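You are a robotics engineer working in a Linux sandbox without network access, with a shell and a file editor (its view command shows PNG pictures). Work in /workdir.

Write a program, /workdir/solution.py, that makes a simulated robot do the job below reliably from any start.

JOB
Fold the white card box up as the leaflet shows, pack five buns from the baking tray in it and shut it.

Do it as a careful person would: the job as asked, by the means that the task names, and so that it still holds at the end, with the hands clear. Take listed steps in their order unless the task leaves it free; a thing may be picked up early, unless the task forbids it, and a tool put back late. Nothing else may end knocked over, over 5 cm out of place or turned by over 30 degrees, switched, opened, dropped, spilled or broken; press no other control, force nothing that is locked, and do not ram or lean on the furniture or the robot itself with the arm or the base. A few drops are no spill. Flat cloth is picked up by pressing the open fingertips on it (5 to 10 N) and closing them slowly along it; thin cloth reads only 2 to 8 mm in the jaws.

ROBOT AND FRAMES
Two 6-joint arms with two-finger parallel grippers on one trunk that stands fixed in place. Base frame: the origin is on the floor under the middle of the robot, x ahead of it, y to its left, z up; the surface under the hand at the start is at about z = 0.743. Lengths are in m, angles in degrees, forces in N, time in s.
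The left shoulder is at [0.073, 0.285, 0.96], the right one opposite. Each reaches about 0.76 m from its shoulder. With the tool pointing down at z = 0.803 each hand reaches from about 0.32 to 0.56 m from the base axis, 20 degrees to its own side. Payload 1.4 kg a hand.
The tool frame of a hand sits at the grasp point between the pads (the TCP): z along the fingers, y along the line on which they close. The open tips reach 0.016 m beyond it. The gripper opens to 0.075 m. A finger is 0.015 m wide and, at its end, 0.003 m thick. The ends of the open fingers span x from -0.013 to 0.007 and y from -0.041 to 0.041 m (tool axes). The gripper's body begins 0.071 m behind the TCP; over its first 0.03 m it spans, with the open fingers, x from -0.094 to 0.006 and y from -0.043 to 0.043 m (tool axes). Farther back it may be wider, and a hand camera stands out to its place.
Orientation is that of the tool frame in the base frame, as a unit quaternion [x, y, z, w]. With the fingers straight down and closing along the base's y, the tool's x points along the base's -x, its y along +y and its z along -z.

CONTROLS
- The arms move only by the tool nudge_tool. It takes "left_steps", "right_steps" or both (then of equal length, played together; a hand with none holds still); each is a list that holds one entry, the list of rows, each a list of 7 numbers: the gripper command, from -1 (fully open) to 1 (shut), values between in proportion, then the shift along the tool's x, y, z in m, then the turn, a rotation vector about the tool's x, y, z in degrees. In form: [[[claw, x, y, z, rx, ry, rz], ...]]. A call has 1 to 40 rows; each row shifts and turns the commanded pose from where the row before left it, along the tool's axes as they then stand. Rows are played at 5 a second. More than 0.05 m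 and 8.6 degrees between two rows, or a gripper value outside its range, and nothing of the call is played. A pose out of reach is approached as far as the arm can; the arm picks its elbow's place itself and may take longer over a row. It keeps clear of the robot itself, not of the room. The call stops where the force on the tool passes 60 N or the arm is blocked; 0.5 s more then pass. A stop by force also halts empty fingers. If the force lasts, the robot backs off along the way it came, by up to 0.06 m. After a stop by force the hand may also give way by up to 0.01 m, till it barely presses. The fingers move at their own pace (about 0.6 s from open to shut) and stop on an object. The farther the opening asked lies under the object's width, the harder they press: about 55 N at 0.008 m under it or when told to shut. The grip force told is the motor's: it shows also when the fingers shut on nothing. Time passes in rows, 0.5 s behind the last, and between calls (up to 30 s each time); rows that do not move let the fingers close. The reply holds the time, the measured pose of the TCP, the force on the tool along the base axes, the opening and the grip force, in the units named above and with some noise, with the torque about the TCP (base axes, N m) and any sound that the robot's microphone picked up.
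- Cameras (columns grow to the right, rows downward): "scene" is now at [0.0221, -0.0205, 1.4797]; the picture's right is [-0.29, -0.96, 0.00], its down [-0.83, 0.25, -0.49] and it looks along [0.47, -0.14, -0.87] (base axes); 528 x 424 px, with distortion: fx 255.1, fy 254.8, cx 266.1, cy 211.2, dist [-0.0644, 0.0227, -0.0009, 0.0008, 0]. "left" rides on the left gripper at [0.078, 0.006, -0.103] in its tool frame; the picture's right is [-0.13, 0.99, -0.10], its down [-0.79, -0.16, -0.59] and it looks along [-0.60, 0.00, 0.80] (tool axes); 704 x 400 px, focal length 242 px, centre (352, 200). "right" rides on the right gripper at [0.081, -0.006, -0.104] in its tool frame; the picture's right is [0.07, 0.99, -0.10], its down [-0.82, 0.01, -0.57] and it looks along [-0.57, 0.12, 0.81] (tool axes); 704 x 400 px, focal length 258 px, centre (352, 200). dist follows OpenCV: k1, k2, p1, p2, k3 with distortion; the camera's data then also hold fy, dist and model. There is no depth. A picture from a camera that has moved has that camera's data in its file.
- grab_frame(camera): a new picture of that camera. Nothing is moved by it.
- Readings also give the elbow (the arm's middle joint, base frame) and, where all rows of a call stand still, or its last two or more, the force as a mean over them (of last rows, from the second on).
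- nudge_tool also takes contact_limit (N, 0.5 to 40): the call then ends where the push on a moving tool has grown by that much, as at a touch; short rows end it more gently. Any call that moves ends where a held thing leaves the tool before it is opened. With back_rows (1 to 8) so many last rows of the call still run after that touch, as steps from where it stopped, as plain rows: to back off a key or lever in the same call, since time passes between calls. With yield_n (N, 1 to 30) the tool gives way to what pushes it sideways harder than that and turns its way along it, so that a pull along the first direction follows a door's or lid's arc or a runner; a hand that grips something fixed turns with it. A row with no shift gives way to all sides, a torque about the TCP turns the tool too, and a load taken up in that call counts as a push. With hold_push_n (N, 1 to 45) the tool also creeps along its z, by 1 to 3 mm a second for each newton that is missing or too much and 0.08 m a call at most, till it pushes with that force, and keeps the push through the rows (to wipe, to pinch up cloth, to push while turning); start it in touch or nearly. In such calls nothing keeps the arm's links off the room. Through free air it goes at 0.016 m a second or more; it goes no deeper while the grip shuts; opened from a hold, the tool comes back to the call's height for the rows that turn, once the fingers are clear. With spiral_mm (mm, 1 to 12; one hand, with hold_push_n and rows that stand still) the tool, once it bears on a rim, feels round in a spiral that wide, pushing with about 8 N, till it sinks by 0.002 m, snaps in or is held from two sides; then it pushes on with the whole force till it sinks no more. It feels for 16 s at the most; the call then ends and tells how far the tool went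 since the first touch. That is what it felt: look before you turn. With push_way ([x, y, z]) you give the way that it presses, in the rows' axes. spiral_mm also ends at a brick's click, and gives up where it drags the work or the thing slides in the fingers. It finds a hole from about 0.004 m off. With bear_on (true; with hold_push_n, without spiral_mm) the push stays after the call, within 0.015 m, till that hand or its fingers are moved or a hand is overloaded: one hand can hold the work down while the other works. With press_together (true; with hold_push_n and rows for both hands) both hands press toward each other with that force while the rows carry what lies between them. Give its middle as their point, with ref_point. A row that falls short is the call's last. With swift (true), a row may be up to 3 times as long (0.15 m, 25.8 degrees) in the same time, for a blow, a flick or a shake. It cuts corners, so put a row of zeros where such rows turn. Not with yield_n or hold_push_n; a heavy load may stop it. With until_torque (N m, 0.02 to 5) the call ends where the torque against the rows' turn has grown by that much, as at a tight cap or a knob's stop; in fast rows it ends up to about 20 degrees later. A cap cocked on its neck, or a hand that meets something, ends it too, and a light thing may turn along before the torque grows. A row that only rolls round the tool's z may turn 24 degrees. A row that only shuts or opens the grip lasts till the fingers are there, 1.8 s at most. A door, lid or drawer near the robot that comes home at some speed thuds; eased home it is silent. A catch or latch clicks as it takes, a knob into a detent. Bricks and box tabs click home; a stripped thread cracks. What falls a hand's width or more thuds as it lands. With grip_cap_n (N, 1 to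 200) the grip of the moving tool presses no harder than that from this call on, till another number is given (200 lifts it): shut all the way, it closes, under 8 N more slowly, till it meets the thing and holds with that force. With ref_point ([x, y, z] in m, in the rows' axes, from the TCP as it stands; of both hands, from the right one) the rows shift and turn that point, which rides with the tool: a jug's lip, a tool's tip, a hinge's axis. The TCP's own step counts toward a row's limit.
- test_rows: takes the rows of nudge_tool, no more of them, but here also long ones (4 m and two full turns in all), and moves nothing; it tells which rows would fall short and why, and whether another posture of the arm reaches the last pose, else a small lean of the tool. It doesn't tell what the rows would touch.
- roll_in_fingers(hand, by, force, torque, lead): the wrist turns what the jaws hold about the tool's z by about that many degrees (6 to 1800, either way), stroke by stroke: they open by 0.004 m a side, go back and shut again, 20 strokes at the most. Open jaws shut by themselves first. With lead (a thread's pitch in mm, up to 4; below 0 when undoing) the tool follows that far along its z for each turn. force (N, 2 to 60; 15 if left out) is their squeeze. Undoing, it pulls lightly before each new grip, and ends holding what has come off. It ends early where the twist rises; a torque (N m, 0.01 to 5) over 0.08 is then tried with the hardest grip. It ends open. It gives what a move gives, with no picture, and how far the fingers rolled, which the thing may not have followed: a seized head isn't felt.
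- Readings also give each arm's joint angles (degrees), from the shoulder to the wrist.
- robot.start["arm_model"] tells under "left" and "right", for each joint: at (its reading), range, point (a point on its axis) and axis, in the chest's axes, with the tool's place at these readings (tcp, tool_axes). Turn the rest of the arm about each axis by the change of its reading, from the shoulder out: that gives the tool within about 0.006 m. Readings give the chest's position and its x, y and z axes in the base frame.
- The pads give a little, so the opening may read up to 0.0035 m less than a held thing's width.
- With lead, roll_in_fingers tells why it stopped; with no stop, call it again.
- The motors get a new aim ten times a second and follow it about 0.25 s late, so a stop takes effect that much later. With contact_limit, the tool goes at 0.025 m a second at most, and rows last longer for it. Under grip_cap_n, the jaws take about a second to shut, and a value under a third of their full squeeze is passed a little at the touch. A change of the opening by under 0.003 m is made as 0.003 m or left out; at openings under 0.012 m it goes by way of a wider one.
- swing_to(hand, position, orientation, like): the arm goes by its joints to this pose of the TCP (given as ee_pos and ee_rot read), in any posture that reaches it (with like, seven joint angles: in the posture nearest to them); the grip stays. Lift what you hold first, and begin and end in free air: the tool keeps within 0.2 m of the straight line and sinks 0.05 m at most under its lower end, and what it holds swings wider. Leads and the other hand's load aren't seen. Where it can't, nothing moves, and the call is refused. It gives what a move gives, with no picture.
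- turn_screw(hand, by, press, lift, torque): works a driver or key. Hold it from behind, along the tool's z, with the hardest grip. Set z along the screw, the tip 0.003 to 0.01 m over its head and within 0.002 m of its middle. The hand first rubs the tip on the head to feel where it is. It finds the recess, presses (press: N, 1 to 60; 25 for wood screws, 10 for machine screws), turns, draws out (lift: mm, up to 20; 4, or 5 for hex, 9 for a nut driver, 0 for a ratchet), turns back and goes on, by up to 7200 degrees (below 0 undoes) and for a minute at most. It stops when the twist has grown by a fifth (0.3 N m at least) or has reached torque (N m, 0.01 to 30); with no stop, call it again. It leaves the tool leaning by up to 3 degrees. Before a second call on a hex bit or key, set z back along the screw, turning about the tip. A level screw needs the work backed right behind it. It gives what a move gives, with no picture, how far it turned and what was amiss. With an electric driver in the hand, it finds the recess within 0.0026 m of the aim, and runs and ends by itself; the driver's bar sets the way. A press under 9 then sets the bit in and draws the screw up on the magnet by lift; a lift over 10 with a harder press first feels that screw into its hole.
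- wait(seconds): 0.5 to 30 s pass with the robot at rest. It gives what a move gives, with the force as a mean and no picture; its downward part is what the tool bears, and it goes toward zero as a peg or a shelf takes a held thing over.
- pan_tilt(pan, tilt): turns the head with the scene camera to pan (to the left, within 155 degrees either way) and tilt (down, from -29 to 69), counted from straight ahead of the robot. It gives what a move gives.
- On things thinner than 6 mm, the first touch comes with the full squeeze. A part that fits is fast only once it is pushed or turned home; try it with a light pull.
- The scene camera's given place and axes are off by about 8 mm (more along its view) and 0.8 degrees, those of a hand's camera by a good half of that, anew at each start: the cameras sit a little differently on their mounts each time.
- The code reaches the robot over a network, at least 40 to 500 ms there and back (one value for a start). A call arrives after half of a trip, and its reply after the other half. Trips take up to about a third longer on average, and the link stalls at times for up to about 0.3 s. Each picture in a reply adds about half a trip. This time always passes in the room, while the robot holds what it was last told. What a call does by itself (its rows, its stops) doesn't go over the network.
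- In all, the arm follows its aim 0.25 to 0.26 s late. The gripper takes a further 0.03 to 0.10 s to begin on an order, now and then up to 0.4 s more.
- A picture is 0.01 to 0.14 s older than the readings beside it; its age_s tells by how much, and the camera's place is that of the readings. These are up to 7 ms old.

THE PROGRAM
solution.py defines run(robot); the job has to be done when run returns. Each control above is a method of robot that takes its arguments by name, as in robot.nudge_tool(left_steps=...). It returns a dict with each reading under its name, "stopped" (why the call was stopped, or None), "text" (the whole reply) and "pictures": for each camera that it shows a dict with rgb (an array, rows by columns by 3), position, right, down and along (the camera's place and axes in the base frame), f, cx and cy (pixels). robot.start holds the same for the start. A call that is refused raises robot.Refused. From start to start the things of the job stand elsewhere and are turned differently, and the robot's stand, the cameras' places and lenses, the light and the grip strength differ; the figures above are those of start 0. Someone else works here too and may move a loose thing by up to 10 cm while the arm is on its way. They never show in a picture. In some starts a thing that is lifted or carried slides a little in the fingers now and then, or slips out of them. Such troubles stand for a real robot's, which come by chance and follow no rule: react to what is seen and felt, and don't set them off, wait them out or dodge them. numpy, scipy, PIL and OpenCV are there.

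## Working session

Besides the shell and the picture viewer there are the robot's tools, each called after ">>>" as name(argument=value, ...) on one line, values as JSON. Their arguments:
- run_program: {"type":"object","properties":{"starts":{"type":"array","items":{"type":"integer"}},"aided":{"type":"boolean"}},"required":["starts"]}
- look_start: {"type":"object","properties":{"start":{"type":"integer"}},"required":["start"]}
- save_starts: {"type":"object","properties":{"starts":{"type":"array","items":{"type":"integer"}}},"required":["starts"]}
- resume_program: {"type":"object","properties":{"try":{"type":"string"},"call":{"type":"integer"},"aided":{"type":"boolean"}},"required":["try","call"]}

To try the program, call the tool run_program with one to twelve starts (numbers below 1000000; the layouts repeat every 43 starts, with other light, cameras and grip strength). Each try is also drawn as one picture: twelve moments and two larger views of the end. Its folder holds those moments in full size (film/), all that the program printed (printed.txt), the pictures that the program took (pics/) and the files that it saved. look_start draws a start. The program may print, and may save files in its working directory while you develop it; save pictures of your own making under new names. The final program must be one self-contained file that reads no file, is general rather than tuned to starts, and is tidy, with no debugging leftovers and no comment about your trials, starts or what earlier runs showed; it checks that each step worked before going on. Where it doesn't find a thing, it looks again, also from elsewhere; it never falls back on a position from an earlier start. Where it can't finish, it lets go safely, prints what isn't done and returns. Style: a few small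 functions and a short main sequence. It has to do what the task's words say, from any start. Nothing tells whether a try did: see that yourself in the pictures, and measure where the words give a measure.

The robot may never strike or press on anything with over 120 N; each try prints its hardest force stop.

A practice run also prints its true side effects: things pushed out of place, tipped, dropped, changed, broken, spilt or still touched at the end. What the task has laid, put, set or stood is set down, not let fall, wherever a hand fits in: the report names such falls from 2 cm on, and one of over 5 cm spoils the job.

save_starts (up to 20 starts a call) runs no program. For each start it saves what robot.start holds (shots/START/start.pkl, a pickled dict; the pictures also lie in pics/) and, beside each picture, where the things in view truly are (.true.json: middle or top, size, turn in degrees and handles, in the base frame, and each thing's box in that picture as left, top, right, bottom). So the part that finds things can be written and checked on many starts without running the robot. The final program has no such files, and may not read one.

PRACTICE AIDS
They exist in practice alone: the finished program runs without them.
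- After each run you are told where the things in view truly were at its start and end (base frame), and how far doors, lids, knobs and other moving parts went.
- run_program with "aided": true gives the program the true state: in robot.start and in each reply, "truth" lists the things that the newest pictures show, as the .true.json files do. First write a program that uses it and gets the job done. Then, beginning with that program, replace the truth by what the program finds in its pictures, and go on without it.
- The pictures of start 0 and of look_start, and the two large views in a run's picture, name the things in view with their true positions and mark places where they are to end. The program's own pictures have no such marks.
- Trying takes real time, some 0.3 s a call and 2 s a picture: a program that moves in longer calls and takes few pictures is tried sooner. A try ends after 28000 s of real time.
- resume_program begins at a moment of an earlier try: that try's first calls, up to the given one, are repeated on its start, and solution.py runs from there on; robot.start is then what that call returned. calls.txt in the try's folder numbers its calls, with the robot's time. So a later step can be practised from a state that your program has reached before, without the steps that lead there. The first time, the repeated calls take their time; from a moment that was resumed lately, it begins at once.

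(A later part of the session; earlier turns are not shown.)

```bash
cd /workdir && ls && wc -l core.py see.py fold.py buns.py job.py dev.py && cat core.py
```

```text
bites.py
blanks.pkl
brief.sh
bt.py
bunframes.pkl
buns.py
cal2.pkl
charts.py
core.py
crop.py
dev.py
dry.py
e1.py
e2.py
ed.py
edges.pkl
fold.py
forces.py
gr.py
hits.pkl
j.py
job.py
latch.py
lay.py
lib0.py
lk.py
lk2.py
loc.pkl
maps.py
marks.py
mk.py
mont.py
nt.sh
off.py
old
ov.py
pic.py
pics
runs
see.py
shots
show.py
solution.py
start0
stats.py
strokes.py
strokes_small.pkl
t15.py
t16.py
t17.py
t18.py
t19.py
t20.py
t21.py
t22.py
t23.py
t24.py
t25.py
t26.py
t27.py
t28.py
t29.py
t30.py
t31.py
t32.py
t33.py
t34.py
t35.py
t36.py
t37.py
t38.py
t39.py
t40.py
t41.py
t42.py
t43.py
t44.py
t45.py
t46.py
t47.py
t48.py
t49.py
top.py
v
vis0.py
vis1.py
x1.py
x2.py
x3.py
x4.py
x5.py
x6.py
x7.py
x8.py
  286 core.py
  407 see.py
  228 fold.py
  106 buns.py
  178 job.py
  193 dev.py
 1398 total
import itertools
import math
from contextlib import suppress

import cv2
import numpy as np
from numpy.linalg import inv, norm
from scipy.ndimage import binary_opening, distance_transform_edt, label
from scipy.optimize import least_squares
from scipy.spatial.transform import Rotation

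# ---------------------------------------------------------------- frames (4 x 4, mm, degrees)

X, Y, Z = 0, 1, 2


def sin(angle):
    return math.sin(math.radians(angle))


def cos(angle):
    return math.cos(math.radians(angle))


def shift(x=0.0, y=0.0, z=0.0):
    frame = np.eye(4)
    frame[:3, 3] = x, y, z
    return frame


def turn(axis, angle):
    frame = np.eye(4)
    i, j = (axis + 1) % 3, (axis + 2) % 3
    c, s = cos(angle), sin(angle)
    frame[i, i], frame[i, j], frame[j, i], frame[j, j] = c, -s, s, c
    return frame


def twist(frame):
    """A frame as six numbers: its shift and its rotation vector."""
    return np.r_[frame[:3, 3], Rotation.from_matrix(frame[:3, :3]).as_rotvec(degrees=True)]


def untwist(six):
    frame = shift(*six[:3])
    frame[:3, :3] = Rotation.from_rotvec(six[3:6], degrees=True).as_matrix()
    return frame


def raised_to(level, frame):
    return shift(z=max(0, level - frame[Z, 3])) @ frame


def carry(frame, points):
    return np.asarray(points, float) @ frame[:3, :3].T + frame[:3, 3]


# ---------------------------------------------------------------- the box

def mirrored(half):
    return half + [(-x, y) for x, y in half[::-1]]


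def flipped(outline):
    return [(-x, y) for x, y in outline[::-1]]


FRONT_EAR = [(47.3, 0), (47.3, 38.5), (36.5, 59.2), (2.5, 59.2), (2.5, 0)]
BACK_EAR = [(47.3, 0), (47.3, 36.5), (36.5, 56.2), (2.5, 56.2), (2.5, 0)]
WING = [(175.3, 0), (159.3, 40.7), (51, 40.7), (23.3, 26.5), (9, 13), (5.4, 0)]
SIDE = mirrored([(93.2, 0), (93.2, 49.5)])

# Panel: parent, place of its crease on the parent (x, y, heading), outline.
# A panel's x runs along its crease, its y away from the crease, its z out of its inner face.
PANELS = {
    "base": (None, (0, 0, 0), mirrored([(91.5, -96.5), (91.5, 96.5)])),
    "left side": ("base", (-91.5, 0, 90), SIDE),
    "right side": ("base", (91.5, 0, -90), SIDE),
    "left front ear": ("left side", (-93.2, 0, 90), FRONT_EAR),
    "right front ear": ("right side", (93.2, 0, -90), flipped(FRONT_EAR)),
    "left back ear": ("left side", (93.2, 0, -90), flipped(BACK_EAR)),
    "right back ear": ("right side", (-93.2, 0, 90), BACK_EAR),
    "front wall": ("base", (0, -96.5, 180), mirrored([(93, 0), (93, 49)])),
    "wall top": ("front wall", (0, 49, 0), mirrored([(88, 0), (88, 6.7)])),
    "inner wall": ("wall top", (0, 6.7, 0), mirrored([(88, 0), (86, 45.7), (69, 45.7), (67, 48.7), (35, 48.7), (33, 45.7)])),
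    "back wall": ("base", (0, 96.5, 0), mirrored([(91, 0), (91, 49.8)])),
    "lid": ("back wall", (0, 49.8, 0), mirrored([(87, 0), (87, 182.3)])),
    "left lid wing": ("lid", (-87, 0, 90), WING),
    "right lid wing": ("lid", (87, 0, -90), flipped(WING)),
    "lid flap": ("lid", (0, 182.3, 0), mirrored([(81, 0), (70, 40.4)])),
}


class Box:
    """Where the box is (the middle of its base) and how far each crease is folded."""

    def __init__(self, pose):
        self.pose = pose
        self.angles = dict.fromkeys(PANELS, 0.0)
        self.loose = {}  # the creases worked since they were last seen, with the angles that they had then

    def expect(self, name, angle):
        self.angles[name] = max(angle, self.loose.setdefault(name, self.angles[name]))

    def crease(self, name):
        parent, (x, y, heading), _ = PANELS[name]
        return (self.panel(parent) if parent else self.pose) @ shift(x, y) @ turn(Z, heading)

    def panel(self, name):
        return self.crease(name) @ turn(X, self.angles[name])

    def corners(self, name):
        return carry(self.panel(name), np.pad(PANELS[name][2], ((0, 0), (0, 1))))

    def level(self, height):
        return self.pose[Z, 3] + height

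    def is_at(self, pose, within):
        off = twist(inv(self.pose) @ pose)
        return norm(off[:2]) < within and abs(off[5]) < within / 3


def carried_by(name):
    return [name] + [other for child in PANELS if PANELS[child][0] == name for other in carried_by(child)]


def depth(name):
    return max(y for _, y in PANELS[name][2])


# ---------------------------------------------------------------- the arms

OPEN = 75
TOOL = shift(z=16) @ turn(Y, 180)  # the TCP in a hand's frame, which lies between the tips, z up the fingers
STIFFNESS = np.radians([80e3, 80e3, 80e3, 10e3, 10e3, 10e3]) * np.pi / 180
FRICTION = np.array([0.13, 0.25, 0.25, 0.2, 0.2, 0.2])  # degrees by which each joint trails its aim
UPPER_ARM, FOREARM, ELBOW_CRANK = 264.0, 252.3, 13.8
HAND = [(0, 45, 0), (0, -45, 0), (0, 60, 95), (0, -60, 95), (92, 58, 95), (92, -58, 95), (-100, 0, 120)]


class Failed(Exception):
    pass


class Arm:
    def __init__(self, robot, side):
        model = robot.start["arm_model"][side]
        self.robot, self.side, self.reply = robot, side, robot.start
        self.foot = shift(*1000 * np.add(model["point"][0], robot.start["chest position"])[:2], 1000 * robot.start["chest position"][2])
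        self.limits = np.delete(model["range"], 2, axis=0)
        self.offsets = self.usual = self.lag = np.zeros(6)
        self.bracket = self.drift = np.eye(4)
        self.body = 170  # how far ahead the robot's body is taken to reach
        self.sent, self.width, self.clicked = self.reading(), self.opening(), False
        self.forget()

    def forget(self):
        self.queue, self.aim, self.load = [], self.pose(), np.zeros((3, 4))

    def fail(self, why):
        self.forget()
        raise Failed(f"the {self.side} arm {why}")

    def opening(self):
        return 1000 * self.reply[self.side + "_gripper_width"]

    def reading(self):
        tcp = shift(*np.multiply(1000, self.reply[self.side + "_ee_pos"]))
        tcp[:3, :3] = Rotation.from_quat(self.reply[self.side + "_ee_rot"]).as_matrix()
        return self.drift @ tcp @ inv(TOOL)

    def pose(self):
        return self.forward(self.joints(self.reading()) + self.offsets)

    def correct(self, play):
        self.offsets = self.usual + play
        self.aim, self.sent = self.pose(), self.forward(self.joints(self.reading()) + self.lag)

    def rebase(self, move):
        self.foot, self.drift, self.sent, self.aim = move @ self.foot, move @ self.drift, move @ self.sent, move @ self.aim

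    def forward(self, q):
        elbow = self.foot @ turn(Z, -q[0]) @ shift(20) @ turn(Y, q[1]) @ shift(z=UPPER_ARM)
        wrist = elbow @ turn(Y, q[2] - ELBOW_CRANK) @ shift(z=FOREARM) @ turn(Y, q[3] + ELBOW_CRANK - 180)
        return wrist @ shift(z=-74) @ turn(X, q[4] - 90) @ turn(Z, q[5]) @ shift(-44, 0, -182.7)

    def joints(self, pose):
        wrist = inv(self.foot) @ pose @ shift(44, 0, 182.7)
        swing = -math.degrees(math.atan2(wrist[Y, 3], wrist[X, 3]))
        wrist = turn(Z, swing) @ wrist
        pitch = math.atan2(wrist[X, Z], wrist[Z, Z])
        out, up = wrist[X, 3] + 74 * math.sin(pitch) - 20, wrist[Z, 3] + 74 * math.cos(pitch)
        bend = math.acos(np.clip((out ** 2 + up ** 2 - UPPER_ARM ** 2 - FOREARM ** 2) / (2 * UPPER_ARM * FOREARM), -1, 1))
        rise = math.atan2(out, up) - math.atan2(FOREARM * math.sin(bend), UPPER_ARM + FOREARM * math.cos(bend))
        q = np.degrees([rise, bend, pitch - rise - bend, -math.asin(wrist[Y, Z]), math.atan2(wrist[Y, X], wrist[Y, Y])])
        return np.r_[swing, q + [0, ELBOW_CRANK, 180 - ELBOW_CRANK, 90, 0]]

    def levers(self, q):
        """How a degree of each joint changes the hand's frame."""
        return np.array([self.forward(q + nudge) - self.forward(q - nudge) for nudge in np.eye(6) / 2])[:, :3]

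    def needed_push(self, most):
        """The force that would bring the hand to its aim against what now holds it back."""
        levers = self.levers(self.joints(self.aim))[..., 3]
        push = self.load[:, 3] + np.linalg.solve(levers.T / STIFFNESS @ levers + np.eye(3), (self.aim - self.pose())[:3, 3])
        return push / max(1, norm(push) / most)

    def ease(self, poses):
        """Degrees by which the joints stay clear of their ends, and of a stretched elbow, over these poses."""
        q = np.array([self.joints(pose) - self.offsets for pose in poses])
        return min((q - self.limits[:, 0]).min(), (self.limits[:, 1] - q).min(), (q[:, 2].min() - 35) / 2)

    def handiest(self, poses, ways, plenty=8):
        """The first of these turns of the hand in which it takes all the poses with ease."""
        return max(ways, key=lambda way: min(plenty, self.ease([pose @ way for pose in poses]), *(4 + self.room(pose @ way) / 4 for pose in poses)))

    def room(self, pose):
        """How far the hand keeps from the robot's body, in mm."""
        parts = carry(inv(self.drift) @ pose, HAND)
        return np.maximum(parts[:, X] - self.body, parts[:, Z] - 890).min()

    def command(self, q, load):
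        """Where to aim the soft joints so that they overcome their friction and exert a load.
        Where that aim would lie in the robot's body, the push is slanted a little outward, and then lessened."""
        levers = self.levers(q)
        for give in np.linspace(0, 2, 21):
            beyond = min(1, 2 - give) * np.tensordot(levers, load - np.outer([min(1, give) / 5, 0, 0], load[Z])) / STIFFNESS
            pose = self.forward(q - self.offsets + self.lag + beyond / max(1, abs(beyond).max() / 24, norm(beyond @ levers[..., 3]) / 170))
            if self.room(pose) > 0:
                break
        return pose

    def to(self, pose=None, width=None, push=(0, 0, 0), at=(0, 0, 0), step=30, rows=1):
        """Queue a straight move, at whose end the hand exerts the force `push` at its point `at`."""
        start, before = self.aim, self.load
        self.aim, self.load = start if pose is None else pose, np.outer(push, [*at, 1])
        self.width = self.width if width is None else width
        way = twist(inv(start) @ self.aim)
        rows = math.ceil(max(rows, norm(way[:3]) / step, norm(way[3:]) / 8, norm(push - before[:, 3]) / 7))
        q = self.joints(start)
        for part in np.arange(1, rows + 1) / rows:
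            goal = start @ untwist(way * part)
            if self.ease([goal]) < -3:
                self.fail("can't reach its work")
            self.lag, q = np.clip(self.lag + self.joints(goal) - q, -FRICTION, FRICTION), self.joints(goal)
            self.queue.append((self.command(q, before + part * (self.load - before)), self.width))
        return self

    def over(self, pose, level):
        """A pose raised to the height `level`, and leaned about the tips as far as the arm needs it."""
        heading, raised = turn(Z, -self.joints(pose)[0]), raised_to(level, pose)
        axis = pose[:3, :3].T @ heading[:3, Y]
        return raised @ self.handiest([raised], [untwist([0, 0, 0, *-lean * axis]) for lean in range(0, 45, 4)], 3)

    def travel(self, pose, level, width=OPEN):
        """Queue a move to a pose by way of the height `level`."""
        if self.aim[Z, 3] < level:
            self.to(self.over(self.aim, level))
        here, there = self.joints(self.aim), self.joints(self.over(pose, level))
        for q in np.linspace(here, there, 2 + int(max(norm(there - here) / 8, norm((pose - self.aim)[:2, 3]) / 45)))[1:]:
            self.to(raised_to(level, self.forward(q)), width, step=48)
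        return self.to(pose)

    def go(self, grip=200):
        """Play what is queued, squeezing with at most `grip` N."""
        while self.queue:
            rows, sent = [], self.sent
            while len(rows) < min(40, len(self.queue)):
                pose, width = self.queue[len(rows)]
                way = twist(inv(sent @ TOOL) @ pose @ TOOL)
                parts = math.ceil(max(1, norm(way[:3]) / 49, norm(way[3:]) / 8.5))
                sent = sent @ TOOL @ untwist(way / parts) @ inv(TOOL)
                if parts > 1:
                    self.queue.insert(len(rows), (sent, width))
                rows.append(np.r_[np.clip(1 - 2 * width / OPEN, -1, 1), way[:3] / parts / 1000, way[3:] / parts].tolist())
            verdict = self.robot.test_rows(**{self.side + "_steps": [rows]})["text"]
            if self.side + " hand would fall short" in verdict:
                self.body += 12 * ("robot's body" in verdict and self.body < 200)
                self.fail("has no room for its work")
            self.reply, self.sent = self.robot.nudge_tool(**{self.side + "_steps": [rows]}, grip_cap_n=grip), sent
            self.clicked |= "click" in verdict + self.reply["text"]
            if self.reply["stopped"]:
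                self.other.reply = self.reply
                self.sent, self.other.sent = self.reading(), self.other.reading()
                self.fail("lost its hold" if "left the tool" in self.reply["stopped"] else "was stopped on its way")
            del self.queue[:len(rows)]
```

```bash
cd /workdir && cat fold.py
```

```text
# ---------------------------------------------------------------- folding

LOCKED = dict.fromkeys(carried_by("front wall") + ["left side", "right side", "left front ear", "right front ear"], 89)


def park(arm):
    side = np.sign(arm.foot[Y, 3])
    arm.travel(shift(250, 500 * side, 960) @ turn(Z, 40 * side), TABLE + 135).to().go()
    arm.correct(0)


def leans(*angles, rolls=(0, 180)):
    """Turns of the hand about its closing line, either way round, that keep the camera high."""
    ways = [turn(Y, angle) @ turn(Z, roll) for angle in angles for roll in rolls]
    return [way for way in ways if way[Z, X] < sin(26)]


def stance(spot, tilt, width):
    """The hand with one tip planted on a spot, tilted about that tip."""
    return spot @ turn(X, tilt) @ shift(0, width / 2)


def lever(arm, box, name, along, way, goal, dip):
    """One stroke: plant a tip inside the crease, catch the panel's edge with the other finger and tilt."""
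    start, flat, rim = box.angles[name], box.angles[name] < 8, 2 * (name == "front wall") * depth("wall top")
    inside = min((67 if flat else 64) - (depth(name) + rim) * cos(max(0, start - 5)), 32 if name == "inner wall" else depth(name) + 5)
    shut = max(19, 2 + inside * sin(goal) / sin(goal - 32), inside * cos(32) + depth(name) * cos(goal - 32))
    bite = [(-dip, 20, 11), (0, 12, 20), (3, 4, 30), (7, 4, 30), (11, 4, 30), (17, 4, 22), (24, 5, 15), (32, 5, 11)]
    bend = [(0, 35, 8), (14, 8, 8), (24, 7, 8), (32, 7, 8)] if start < 30 else [(tilt, 22, 8) for tilt in (0, 14, 24, 32, 32)]

    def hand(tilt, width):
        return stance(box.crease(name) @ shift(along, -inside, 1.5), tilt, width) @ way

    def move(tilt, width, claw, press=44 if flat else 33, inward=0.12, rows=3):
        push = box.crease(name)[:3, :3] @ [0, -inward * press, -press]
        return arm.to(hand(tilt, width), claw, push, (0, -way[Y, Y] * width / 2, 0), rows=rows)

    tilt = -dip * flat
    approach(arm, box, shift(*box.crease(name)[:3, :3] @ [0, rim, 25]) @ hand(tilt, OPEN))
    box.expect(name, 15 * flat)
    arm.to(shift(z=10) @ hand(tilt, OPEN)).to(hand(tilt, OPEN), step=4)
    move(tilt, OPEN, OPEN, inward=0).go()
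    for tilt, closing, grip in bite if flat else bend:
        move(tilt, min(67, arm.opening()), max(shut, arm.opening() - closing)).go(grip)
        width = arm.opening()
        if norm((arm.pose() - arm.aim)[:2, 3]) > 30:
            arm.fail("skidded")
        if not flat:
            peak = tilt + math.degrees(math.acos(np.clip((width - inside * cos(tilt)) / (depth(name) + rim), -0.35, 1)))
            box.expect(name, 0.83 * peak - 31)
    move(tilt, width, arm.width, rows=8)
    for part in (0.25, 0.5, 0.75, 1):
        opened = width + (OPEN - width) * min(1, 1.5 * part)
        move(tilt * (1 - 0.8 * part), opened, opened, 22, 0, 1)
    arm.to().go(grip)


def crease(arm, box, name, along, goal, enough):
    """Lever a panel up toward `goal` degrees, stroke by stroke, till it springs back no further than about `enough`."""
    station = box.pose
    for dip in (2.5, 1.5, 4, 2, 5, 1) * 3:
        if box.angles[name] > enough:
            return
        enough -= 2 * (box.angles[name] > enough - 12)
        if not box.is_at(station, 35):
            slide(arm, box, station)
        spot = box.crease(name) @ shift(along, -25, 1.5)
        poses = [stance(spot, -5, OPEN), stance(spot, 0, OPEN) @ shift(z=80), stance(spot, 32, OPEN), stance(spot, 32, 20)]
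        way = arm.handiest(poses, [way @ turn(Y, -5) @ shift(-15) for way in leans(0, 10, -10, 20, -20)], 4)
        with suppress(Failed):
            lever(arm, box, name, along, way, goal, dip)
        arm.to(width=OPEN, rows=2).to(shift(z=15) @ arm.aim).to().go()
        arm.correct(0)
        look(arm.to(shift(z=70) @ stance(spot, 0, OPEN) @ way), box)
    raise Failed(f"the {name} would not fold")


def draw(arm, box, goal):
    """Feel down for the flat box and draw it to the goal under the fingertips."""
    arm.travel(shift(z=-65) @ arm.over(shift(*carry(box.pose, [0, 50, 80])), 0), box.level(80), 0).go(30)
    for _ in range(4):
        arm.to(shift(z=arm.pose()[Z, 3] - arm.aim[Z, 3] - 5) @ arm.aim, push=(0, 0, -10), step=4).go(30)
    way = (goal - box.pose)[:2, 3]
    arm.to(arm.over(shift(*way) @ arm.aim, 0), push=(*5 * unit(way), -12), step=10).to(shift(z=20) @ arm.aim).go(30)


def slide(arm, box, goal):
    """Take the box by a raised side and slide it to the goal."""
    holds = [inv(box.pose) @ box.panel(name) @ shift(along, 32) @ turn(X, -90) @ turn(X, (90 - box.angles[name]) / 2) @ way
             for way in leans(0, 15, -15) for along in (0, 45, -45) for name in ("left side", "right side") if box.angles[name] > 55]
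    if box.is_at(goal, 15) or not holds:
        return
    hold = arm.handiest([box.pose, goal, shift(z=50) @ box.pose, shift(z=50) @ goal], holds)
    arm.travel(box.pose @ hold, box.level(80), 30).to(width=0, rows=4).go(30)
    start, way = box.pose, twist(inv(box.pose) @ goal)
    for part in np.linspace(0, 1, 5):
        arm.to(start @ untwist(way * part) @ shift(z=1) @ hold, step=15)
    arm.to().to(width=30, rows=3).to(arm.aim @ shift(z=45)).to(width=OPEN, rows=2).go(30)
    box.pose = goal
    look(arm, box)
    if not box.is_at(goal, 30):
        raise Failed("the box did not come along")


def pin(arm, box, spots, press=15):
    """Hold the box down with both tips, at the first of these spots that comes easily."""
    spot = box.pose @ arm.handiest([box.pose, shift(z=70) @ box.pose], spots)
    arm.travel(shift(z=14) @ spot, box.level(70), 0).to(spot, step=4).to(push=(0, 0, -press)).go(30)


def fold_ear(arm, box, name, peak, enough=68):
    """Take an ear by its faces and roll it in about its crease, well past square."""
    side, up = PANELS[name][0], np.sign(PANELS[name][2][1][0])

    def hold(angle, stand=87):
        posed = Box(box.pose)
        posed.angles.update({side: stand, name: angle})
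        return posed.panel(name) @ shift(33 * up, 40) @ turn(Y, 90 * up)

    def farthest(way):
        return next((angle - 5 for angle in range(int(start), peak, 5) if arm.ease([hold(angle) @ way]) < 2), peak)

    for _ in range(5):
        if box.angles[name] > enough:
            return
        start, stand = box.angles[name], box.angles[side]
        way = max(turn(Z, 90), turn(Z, -90), key=farthest)
        end = farthest(way)
        arm.travel(shift(*box.pose[:3, Y] * 150 * ("front" in name) + (0, 0, 60)) @ hold(start, stand) @ way, box.level(90), 34)
        arm.travel(hold(start, stand) @ way, box.level(75), 34).to(width=0, rows=5).go(40)
        box.expect(name, 0.6 * end)
        for angle in [*np.linspace(start, end, 20), *[end] * 18, *np.linspace(end, 0.6 * end, 8)]:
            arm.to(hold(angle) @ way)
        arm.to().to(width=25, rows=3).to(shift(z=40) @ arm.aim).go(40)
        look(arm, box)
    raise Failed(f"the {name} would not fold")


def roll_front(arm, box):
    """Raise the front wall with the outer finger and turn the inner wall down over the ears with the other.
    Then squeeze the two together, ease the grip, and press the tabs home with the body of the hand."""
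    def hand(y, z, tilt, width, lean=22):
        return stance(box.pose @ shift(55, y - 96.5, z), tilt, width) @ turn(Y, -lean) @ turn(Z, 180)

    sweep = [(-57 * cos(a) + 20 * cos(max(a, 55)) - 2, 57 * sin(a) - 20 * sin(max(a, 55)), max(35, a - 40), OPEN) for a in np.linspace(box.angles["front wall"] - 3, 86, 6)]
    sweep += [(3, 37, 46, OPEN), (3, 37, 46, OPEN), (-3, 38, 46, 58), (-4, 38, 42, 45), (-5, 38, 26, 39), (-5, 42, 8, 34)]
    sweep += [(-5, z, 0, 32) for z in (42, 39, 36, 32, 28, 25)] + [(-5, 20, 0, 28)]
    presses = [(22, 20, 40), (15, 24, 40)] + [(0, 14, 45), (0, 44, 45), (0, 14, 3), (0, 44, 3), (13, 27, 30), (0, 8, 7), (0, 44, 7), (13, 27, 7)] * 7
    approach(arm, box, hand(*sweep[0]) @ shift(0, 10, 55), 110)
    arm.to(hand(*sweep[0]) @ shift(0, 8)).go()
    for step in sweep:
        with suppress(Failed):
            arm.to(hand(*step), step[3], arm.needed_push(20 if step[2] else 27), rows=3).go(40)
    for width, press, grip in itertools.takewhile(lambda _: not arm.clicked, presses):
        with suppress(Failed):
            arm.to(hand(-2, 12, 0, max(width - 3, 10), 27), width, (0, 0, -press), (94, 0, 87), rows=5).go(grip)
    box.angles.update(LOCKED if arm.clicked else {"front wall": 53, "wall top": 30, "inner wall": 72})
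    arm.to().to(width=36, rows=3).go(8)
    arm.to(shift(z=70) @ arm.aim).to(shift(y=-70) @ arm.aim).go(8)


def lid_at(box, angle):
    """The lid's frame when the back wall and the lid are folded by `angle` together."""
    return box.crease("back wall") @ turn(X, min(angle, 90)) @ shift(0, depth("back wall")) @ turn(X, max(0, angle - 90))


def raise_back(arm, box, peak=94):
    """Lift the lid by its flap, so that the back wall's crease gives."""
    def hold(angle):
        return lid_at(box, angle) @ shift(0, depth("lid")) @ turn(X, box.angles["lid flap"] - angle / 10) @ shift(0, 20) @ turn(X, -90)

    start, ways = box.angles["back wall"], [shift(along) @ turn(Y, -lean) for along in (0, -40) for lean in (15, 25, 35, 45)]
    way = arm.handiest([shift(z=40) @ hold(start) @ shift(z=35), hold(start), hold(peak)], ways, 4)
    arm.travel(hold(start) @ shift(z=35) @ way, box.level(80 + 4 * start), 26).to(hold(start) @ way, step=10).to(width=0, rows=5).go(30)
    box.expect("back wall", 32)
    for angle in [*np.linspace(start, peak, 9)[1:], peak, peak, *np.linspace(peak, 52, 4)]:
        arm.to(hold(angle) @ way, push=arm.needed_push(6), rows=3).go(30)
    arm.to().to(width=26, rows=3).to(hold(angle) @ shift(z=40) @ way).to(width=OPEN, rows=2).go(30)


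def behind_lid(box, angle):
    """The open hand with one tip on the lid's back; the other comes to lie behind the back wall."""
    spot = carry(inv(box.pose) @ lid_at(box, angle), [0, np.interp(angle, (25, 70, 85, 95, 110, 140), (175, 162, 162, 95, 95, 68)), np.interp(angle, (25, 70), (-17, -2))])
    return stance(box.pose @ shift(*spot), np.interp(angle, (25, 85, 135, 162, 180), (-20, -42, -42, -30, -20)), OPEN + 6) @ turn(Y, -25)


def swing_lid(arm, box, start, end, most=8, step=7):
    for angle in np.linspace(start, end, 2 + int(abs(end - start) / step))[1:]:
        arm.to(behind_lid(box, angle), OPEN, arm.needed_push(most), (0, -OPEN / 2, 0), rows=2).go()


def before_box(box, y, z, tilt=22):
    """The shut hand at the front wall, the back of its rear finger about upright."""
    return box.pose @ shift(0, y, z) @ turn(X, tilt) @ turn(Y, -10)


def shut(arm, helper, box):
    """The arm pushes the lid over while the helper backs the box. Then the helper bends the flap down
    by its edge and gives way, as the arm presses the lid home."""
    helper.travel(before_box(box, -110, 38, 45), box.level(90), 0).to(before_box(box, -98, 38, 45)).go(30)
    arm.travel(behind_lid(box, 22) @ shift(0, 25), box.level(200)).go(30)
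    swing_lid(arm, box, 22, 158)
    helper.to(before_box(box, -135, 55)).to(before_box(box, -132, 88)).go(30)
    for y, z in (-115, 86), (-109, 78), (-103, 73), (-94, 68), (-86, 66), (-79, 66), (-73, 66), (-73, 64):
        helper.to(before_box(box, y, z), push=helper.needed_push(5), rows=2).go(30)
    swing_lid(arm, box, 158, 174, 14, 4)
    helper.to(before_box(box, -95, 62), step=3).to(before_box(box, -135, 75)).go(30)
    swing_lid(arm, box, 174, 184, 20, 4)


def stays_down(box, pressed, free):
    """How well the print on the lid lies in the later view where it lay in the first, or a few degrees higher."""
    def print_at(view, angle):
        spots = carry(lid_at(box, angle), [(x, y, 0) for x in range(-81, 82, 3) for y in range(95, 180, 3)])
        return np.log(pick(view.soft, view.pixels(spots)[None])[0]) @ [1, -1, 0]

    return max(np.corrcoef(print_at(pressed, 180), print_at(free, angle))[0, 1] for angle in range(176, 181))


def card_beside(box, before, after):
    """How much card has come to lie just outside a side, as where a wing has missed the box."""
    def seen(view, x):
        spots = view.pixels(carry(box.pose, [(x, y, 50) for y in range(-70, -10, 5)]))[None]
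        return (pick(view.card, spots) * pick(view.clear, spots)).mean()

    return max(seen(after, x) - seen(before, x) for x in (-114, 114))
```

```bash
cd /workdir && cat buns.py job.py
```

```text
# ---------------------------------------------------------------- the buns

SEATS = [(37, 55), (-37, 55), (0, 5), (37, -45), (-37, -45)]
GENTLE, SNUG = 3.5, 4.5  # N
PINK, CRUST = (1, -1.7, 0.7), (0.3, 0.3, -0.6)  # weights of red, green and blue


def beyond_walls(box, points):
    return abs(carry(inv(box.pose), points)[..., :2]).max(-1) - 91


def ring(image, radius):
    """For each pixel, the values on a circle round it, sorted."""
    return np.sort([np.roll(image, (round(radius * cos(a)), round(radius * sin(a))), (0, 1)) for a in range(0, 360, 18)], axis=0)


def find_buns(view, box, colour=PINK):
    """The middles of round patches of a bun's size that have more of a colour than what is around them; the clearest first."""
    image, places = from_above(view, box.level(15), 2)
    tint = cv2.GaussianBlur(np.log(np.float32(image) + 20) @ np.float32(colour), (0, 0), 1)
    inside, around = ring(tint, 8.5), ring(tint, 16.5)
    scores = cv2.GaussianBlur(inside[2] - np.where(beyond_walls(box, places) < -18, around[4], around[13]), (0, 0), 2)
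    scores *= (norm(places - view.camera()[:3, 3], axis=2) < (330 if view.arm else 1100)) & (places[..., Y] < box.pose[Y, 3] + 170)
    peaks = np.argwhere((scores == cv2.dilate(scores, np.ones((29, 29)))) & (scores > 0.07) & (inside[10] > 0.15))
    return [places[i, j] for i, j in sorted(peaks, key=lambda peak: -scores[tuple(peak)])][:len(SEATS)]


def all_buns(arm, box, table):
    """The buns that the head sees. If it misses any, the hand looks too; last come those that lie on their face."""
    head = table.view()
    locate(head, box, ["back wall"])
    buns = find_buns(head, box)
    if len(buns) < len(SEATS):
        spots = [arm.over(shift(430, y, box.level(130)) @ turn(Z, 30), 0) for y in (-300, -120, box.pose[Y, 3] - 60)]
        for found in [find_buns(view, box) for view in views_from(arm, spots)] + [find_buns(head, box, CRUST)]:
            buns += [bun for bun in found if all(norm(bun - other) > 40 for other in buns)]
        park(arm)
    return buns[:len(SEATS)]


def hand_on(arm, box, place, width, others, yaws, lean, rise):
    """The pose on a bun in this place that is within reach, keeps the fingers clear of the walls
    and the other buns, and leans about as much as asked."""
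    parts = [(x, side * (width / 2 + 3 + 0.36 * z), z) for side in (-1, 1) for z in (0, 20, 50) for x in (-9, 8 + 0.8 * z)]

    def pose(way):
        return shift(*place[:2], box.level(2)) @ turn(Z, way[0]) @ turn(Y, -way[1])

    def worth(way):
        fingers = carry(pose(way), parts)
        gaps = [6, (np.sign(beyond_walls(box, place)) * beyond_walls(box, fingers)).min(), *(norm(fingers - bun, axis=1).min() - 27 for bun in others)]
        reach = min(3, arm.ease([pose(way) @ shift(0, -16), pose(way) @ shift(0, 16), shift(z=rise) @ pose(way)]), arm.room(pose(way)) / 8)
        return min(gaps) + 4 * reach - abs(way[1] - lean) / 6 - abs(arm.joints(pose(way))[5]) / 60

    return pose(max(itertools.product(yaws, range(0, 45, 4)), key=worth))


def free_side(view, hold):
    """Toward which finger (-1 to 1) the floor beside a bun is bare."""
    colours = pick(view.soft, np.array([view.pixels(carry(hold, [(0, side * y, 5) for y in range(36, 58, 3)])) for side in (1, -1)]))
    bare = (colours.min(2) / colours.max(2)).mean(1)
    return np.clip(8 * (bare[0] - bare[1]), -1, 1)


def take_bun(arm, box, bun, lean):
    """Ease the bun that is nearest to this place off the tray's rim, and close the fingers gently on its base."""
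    others, level = [], 140
    for _ in range(4):
        hold = hand_on(arm, box, bun, 74, others, range(-180, 180, 10), lean, 76)
        arm.travel(arm.over(hold, box.level(68)), box.level(level)).to().go()
        buns = sorted(find_buns(glance(arm), box), key=lambda other: norm(other - bun))
        if not buns:
            raise Failed("a bun is not where it was")
        settled = norm(buns[0] - bun) < 6 and (others or not buns[1:])
        bun, others, level = buns[0], buns[1:], 68
        if settled:
            break
    hold = shift(*(bun - hold[:3, 3])[:2]) @ hold
    side = free_side(arm.view, hold)
    side *= arm.room(hold @ shift(0, 16 * side)) > 0
    for aside, height in (0, 45), (0, 15), (16, 13), (10, 13), (10, 0):
        arm.to(shift(z=height) @ hold @ shift(0, aside * side), 64, step=7, rows=3)
    arm.to(rows=2).to(width=0, rows=12).go(GENTLE)
    return arm.aim


def move_bun(arm, box, bun, seat, seated):
    """Set a bun down on its seat, or back in its place if it creeps in the fingers or the way is barred."""
    inside = beyond_walls(box, bun) < 0
    hold, rise = take_bun(arm, box, bun, 4 if inside else 20), 38 if inside else 70
    lean, heading, width = math.degrees(math.asin(hold[Z, X])), twist(box.pose)[5], arm.opening()
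    down = hand_on(arm, box, carry(box.pose, [*seat, 15]), 62, seated, (heading + 90, heading - 90), lean, rise)
    down = inv(box.pose) @ shift(z=1 + 22 * abs(down[Z, X] - hold[Z, X])) @ down
    with suppress(Failed):
        arm.to(shift(z=10) @ hold, step=4).to(rows=4).go(SNUG)
    if max(35, width - 2) < arm.opening() < 62:
        with suppress(Failed):
            arm.to(shift(z=rise) @ hold, step=12)
            approach(arm, box, box.pose @ shift(0, 0 if inside else -90 - seat[Y], rise) @ down, rise, 0, SNUG)
            hold = box.pose @ down
        arm.travel(shift(z=rise) @ hold, box.level(rise), 0).go(SNUG)
    if arm.opening() > 20:
        arm.to(hold, step=7).to(rows=2).go(SNUG)
    arm.to(width=max(55, arm.opening() + 10), rows=4).to(arm.aim @ shift(z=30), step=8).go(SNUG)


# ---------------------------------------------------------------- the job

BENCH = 405, 275  # where the left hand reaches all the walls and ears


def fetch_the_blank(left, right, box, table):
    for draws_left in (3, 2, 1, 0):
        view = table.view()
        if find_blank(view, box) < 0.3:
            raise Failed("the flat box is not to be seen")
        table.chart(view, box)
        goal = table.station(box, *BENCH, twist(box.pose)[5], 0, 105)
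        if box.is_at(goal, 25) or not draws_left:
            return
        draw(left, box, goal)
        park(left)


def calibrate_the_left_arm(left, right, box, table):
    seen = box.pose
    spots = [shift(0, 70, 110) @ turn(Z, -90), shift(40, 20, 120) @ turn(Y, -20) @ turn(Z, 70), shift(-70, 120, 130) @ turn(Y, 15)]
    if calibrate(left, box, spots, 3) < 0.68:
        raise Failed("the views do not agree")
    move = shift(*(left.reading() - left.pose())[:3, 3])
    left.rebase(move)
    box.pose = move @ box.pose
    table.drift = box.pose @ inv(seen) @ table.drift


def raise_the_sides(left, right, box, table):
    sides = [("left side", 30, 135), ("right side", -30, 64)]
    crease(left, box, *sides[int(box.pose[X, 3] < 395)][:2], 152, 60)
    for name, along, footing in sides:
        slide(left, box, table.station(box, *BENCH, -1, 3, footing))
        crease(left, box, name, along, 152, 82)


def calibrate_the_right_arm(left, right, box, table):
    known = box.pose
    left.travel(box.pose @ shift(0, 150, 130) @ turn(Z, -90), 0).go()
    spots = [shift(0, -170, 70) @ turn(Z, 80) @ turn(Y, -15), shift(-60, -130, 120) @ turn(X, 15) @ turn(Z, 20),
             shift(30, -160, 120) @ turn(X, 20) @ turn(Z, 140)]
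    if calibrate(right, box, spots, 0) < 0.48:
        raise Failed("the views do not agree")
    right.rebase(known @ inv(box.pose))
    box.pose = known


def fold_the_ears(left, right, box, table):
    slide(left, box, table.station(box, *BENCH, -1, 3, 64))
    for x, lean, names in (70, 3, ("left front ear", "left back ear")), (-35, 12, ("right back ear", "right front ear")):
        pin(right, box, [shift(x, -187, 1.5) @ turn(Y, -lean - more) @ turn(X, 36 + more / 2) for more in (0, 4, 8, 12, 16)], 20)
        look(left, box)
        for name in names:
            fold_ear(left, box, name, 145 if "front" in name else 152)
    park(right.to())


def crease_the_front(left, right, box, table):
    slide(left, box, table.station(box, *BENCH, -1, 3, 64))
    crease(left, box, "inner wall", 0, 165, 78)
    crease(left, box, "front wall", 0, 90, 24)


def lock_the_front(left, right, box, table):
    if not right.clicked:
        slide(left, box, table.station(box, 390, 195, -20, 6, 76, 610))
        pin(left, box, [shift(0, 10, 1.5) @ turn(X, -28) @ way for way in leans(0, 10, -10)], 30)
        roll_front(right, box)
        park(right)
        look(left.to(), box)
    if not right.clicked:
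        raise Failed("the tabs did not click home")


def fold_the_wings_and_the_flap(left, right, box, table):
    slide(left, box, table.station(box, 405, 140, 2, 3, 60))
    crease(left, box, "lid flap", 0, 96, 42)
    crease(left, box, "right lid wing", -100, 165, 89)
    slide(left, box, table.station(box, 430, 140, 0, 6, 135))
    crease(left, box, "left lid wing", 100, 165, 89)


def raise_the_back_wall(left, right, box, table):
    slide(left, box, table.station(box, 390, 130, -8, 3, 97, 590))
    left.travel(box.pose @ shift(0, 300, 100), box.level(100)).go()
    pin(right, box, [shift(0, -20, 1.5) @ turn(X, 30) @ way for way in leans(0, -10, -20)], 22)
    look(left, box)
    raise_back(left, box)
    right.to().go(30)
    park(right)
    park(left)
    if table.angle(box, "back wall") < 20:
        raise Failed("the back wall sank back")


def pack_the_buns(left, right, box, table):
    """The right hand brings the buns in, the nearest first; the left one passes the first two on to the back."""
    for _ in range(16):
        buns, seated = all_buns(right, box, table), []
        for seat in SEATS:
            place = carry(box.pose, [*seat, 15])
            buns.sort(key=lambda bun: norm(bun - (place if beyond_walls(box, bun) < 0 else right.foot[:3, 3])))
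            if not buns:
                raise Failed("a bun is not to be seen")
            if norm(buns[0] - place) > 13:
                break
            seated.append(buns.pop(0))
        else:
            return
        arm = left if carry(inv(box.pose), buns[0])[Y] > -90 else right
        move_bun(arm, box, buns[0], seat if arm is left else SEATS[max(2, len(seated))], seated)
        park(arm)
    raise Failed("the buns do not stay in their places")


def shut_the_lid(left, right, box, table):
    lookout = shift(0, -110, 100) @ turn(Z, 80) @ turn(Y, -15)
    approach(right, box, box.pose @ lookout, 100)
    before = right.view
    shut(left, right, box)
    pressed = table.view()
    park(left.to(behind_lid(box, 150), step=5).to(behind_lid(box, 95)).to(behind_lid(box, 50)))
    if stays_down(box, pressed, table.view()) < 0.6:
        box.angles.update({"back wall": 52, "lid": 55, "lid flap": 60})
        raise Failed("the lid sprang open")
    box.angles.update(dict.fromkeys(carried_by("back wall"), 90))
    approach(right, box, box.pose @ lookout, 100)
    park(right)
    if card_beside(box, before, right.view) > 0.5:
        print("Not done: a wing of the lid is outside the box.")


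STEPS = [fetch_the_blank, calibrate_the_left_arm, raise_the_sides, calibrate_the_right_arm, fold_the_ears, crease_the_front,
         lock_the_front, fold_the_wings_and_the_flap, raise_the_back_wall, pack_the_buns, shut_the_lid]


def let_go(left, right):
    for arm in right, left:
        arm.forget()
        with suppress(Failed):
            arm.to(width=min(OPEN, arm.opening() + 20), rows=5).go()
            arm.correct(0)
            arm.to(arm.over(arm.aim, arm.aim[Z, 3] + 50), step=10).go()
    for arm in right, left, right:
        with suppress(Failed):
            park(arm)


def attempt(step, left, right, box, table):
    """Do a step. If it fails, let go, see anew how the box lies, and try again."""
    for count in range(4):
        try:
            if count and step is not fetch_the_blank:
                match([table.view()], box, 40)
            if count and STEPS.index(step) in range(2, 9):
                left.travel(shift(*box.pose[:2, 3], box.level(120)) @ shift(-40, 40), box.level(190)).go()
                look(left, box)
            step(left, right, box, table)
            return True
        except (Failed, table.robot.Refused) as trouble:
            print(f"Trying to {step.__name__.replace('_', ' ')}: {trouble}.")
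            let_go(left, right)
    return False


def run(robot):
    left, right = Arm(robot, "left"), Arm(robot, "right")
    left.other, right.other = right, left
    box, table = Box(np.eye(4)), Table(robot)
    park(left)
    park(right)
    for done, step in enumerate(STEPS):
        if not attempt(step, left, right, box, table):
            print("Not done:", ", ".join(step.__name__.replace("_", " ") for step in STEPS[done:]))
            return
```

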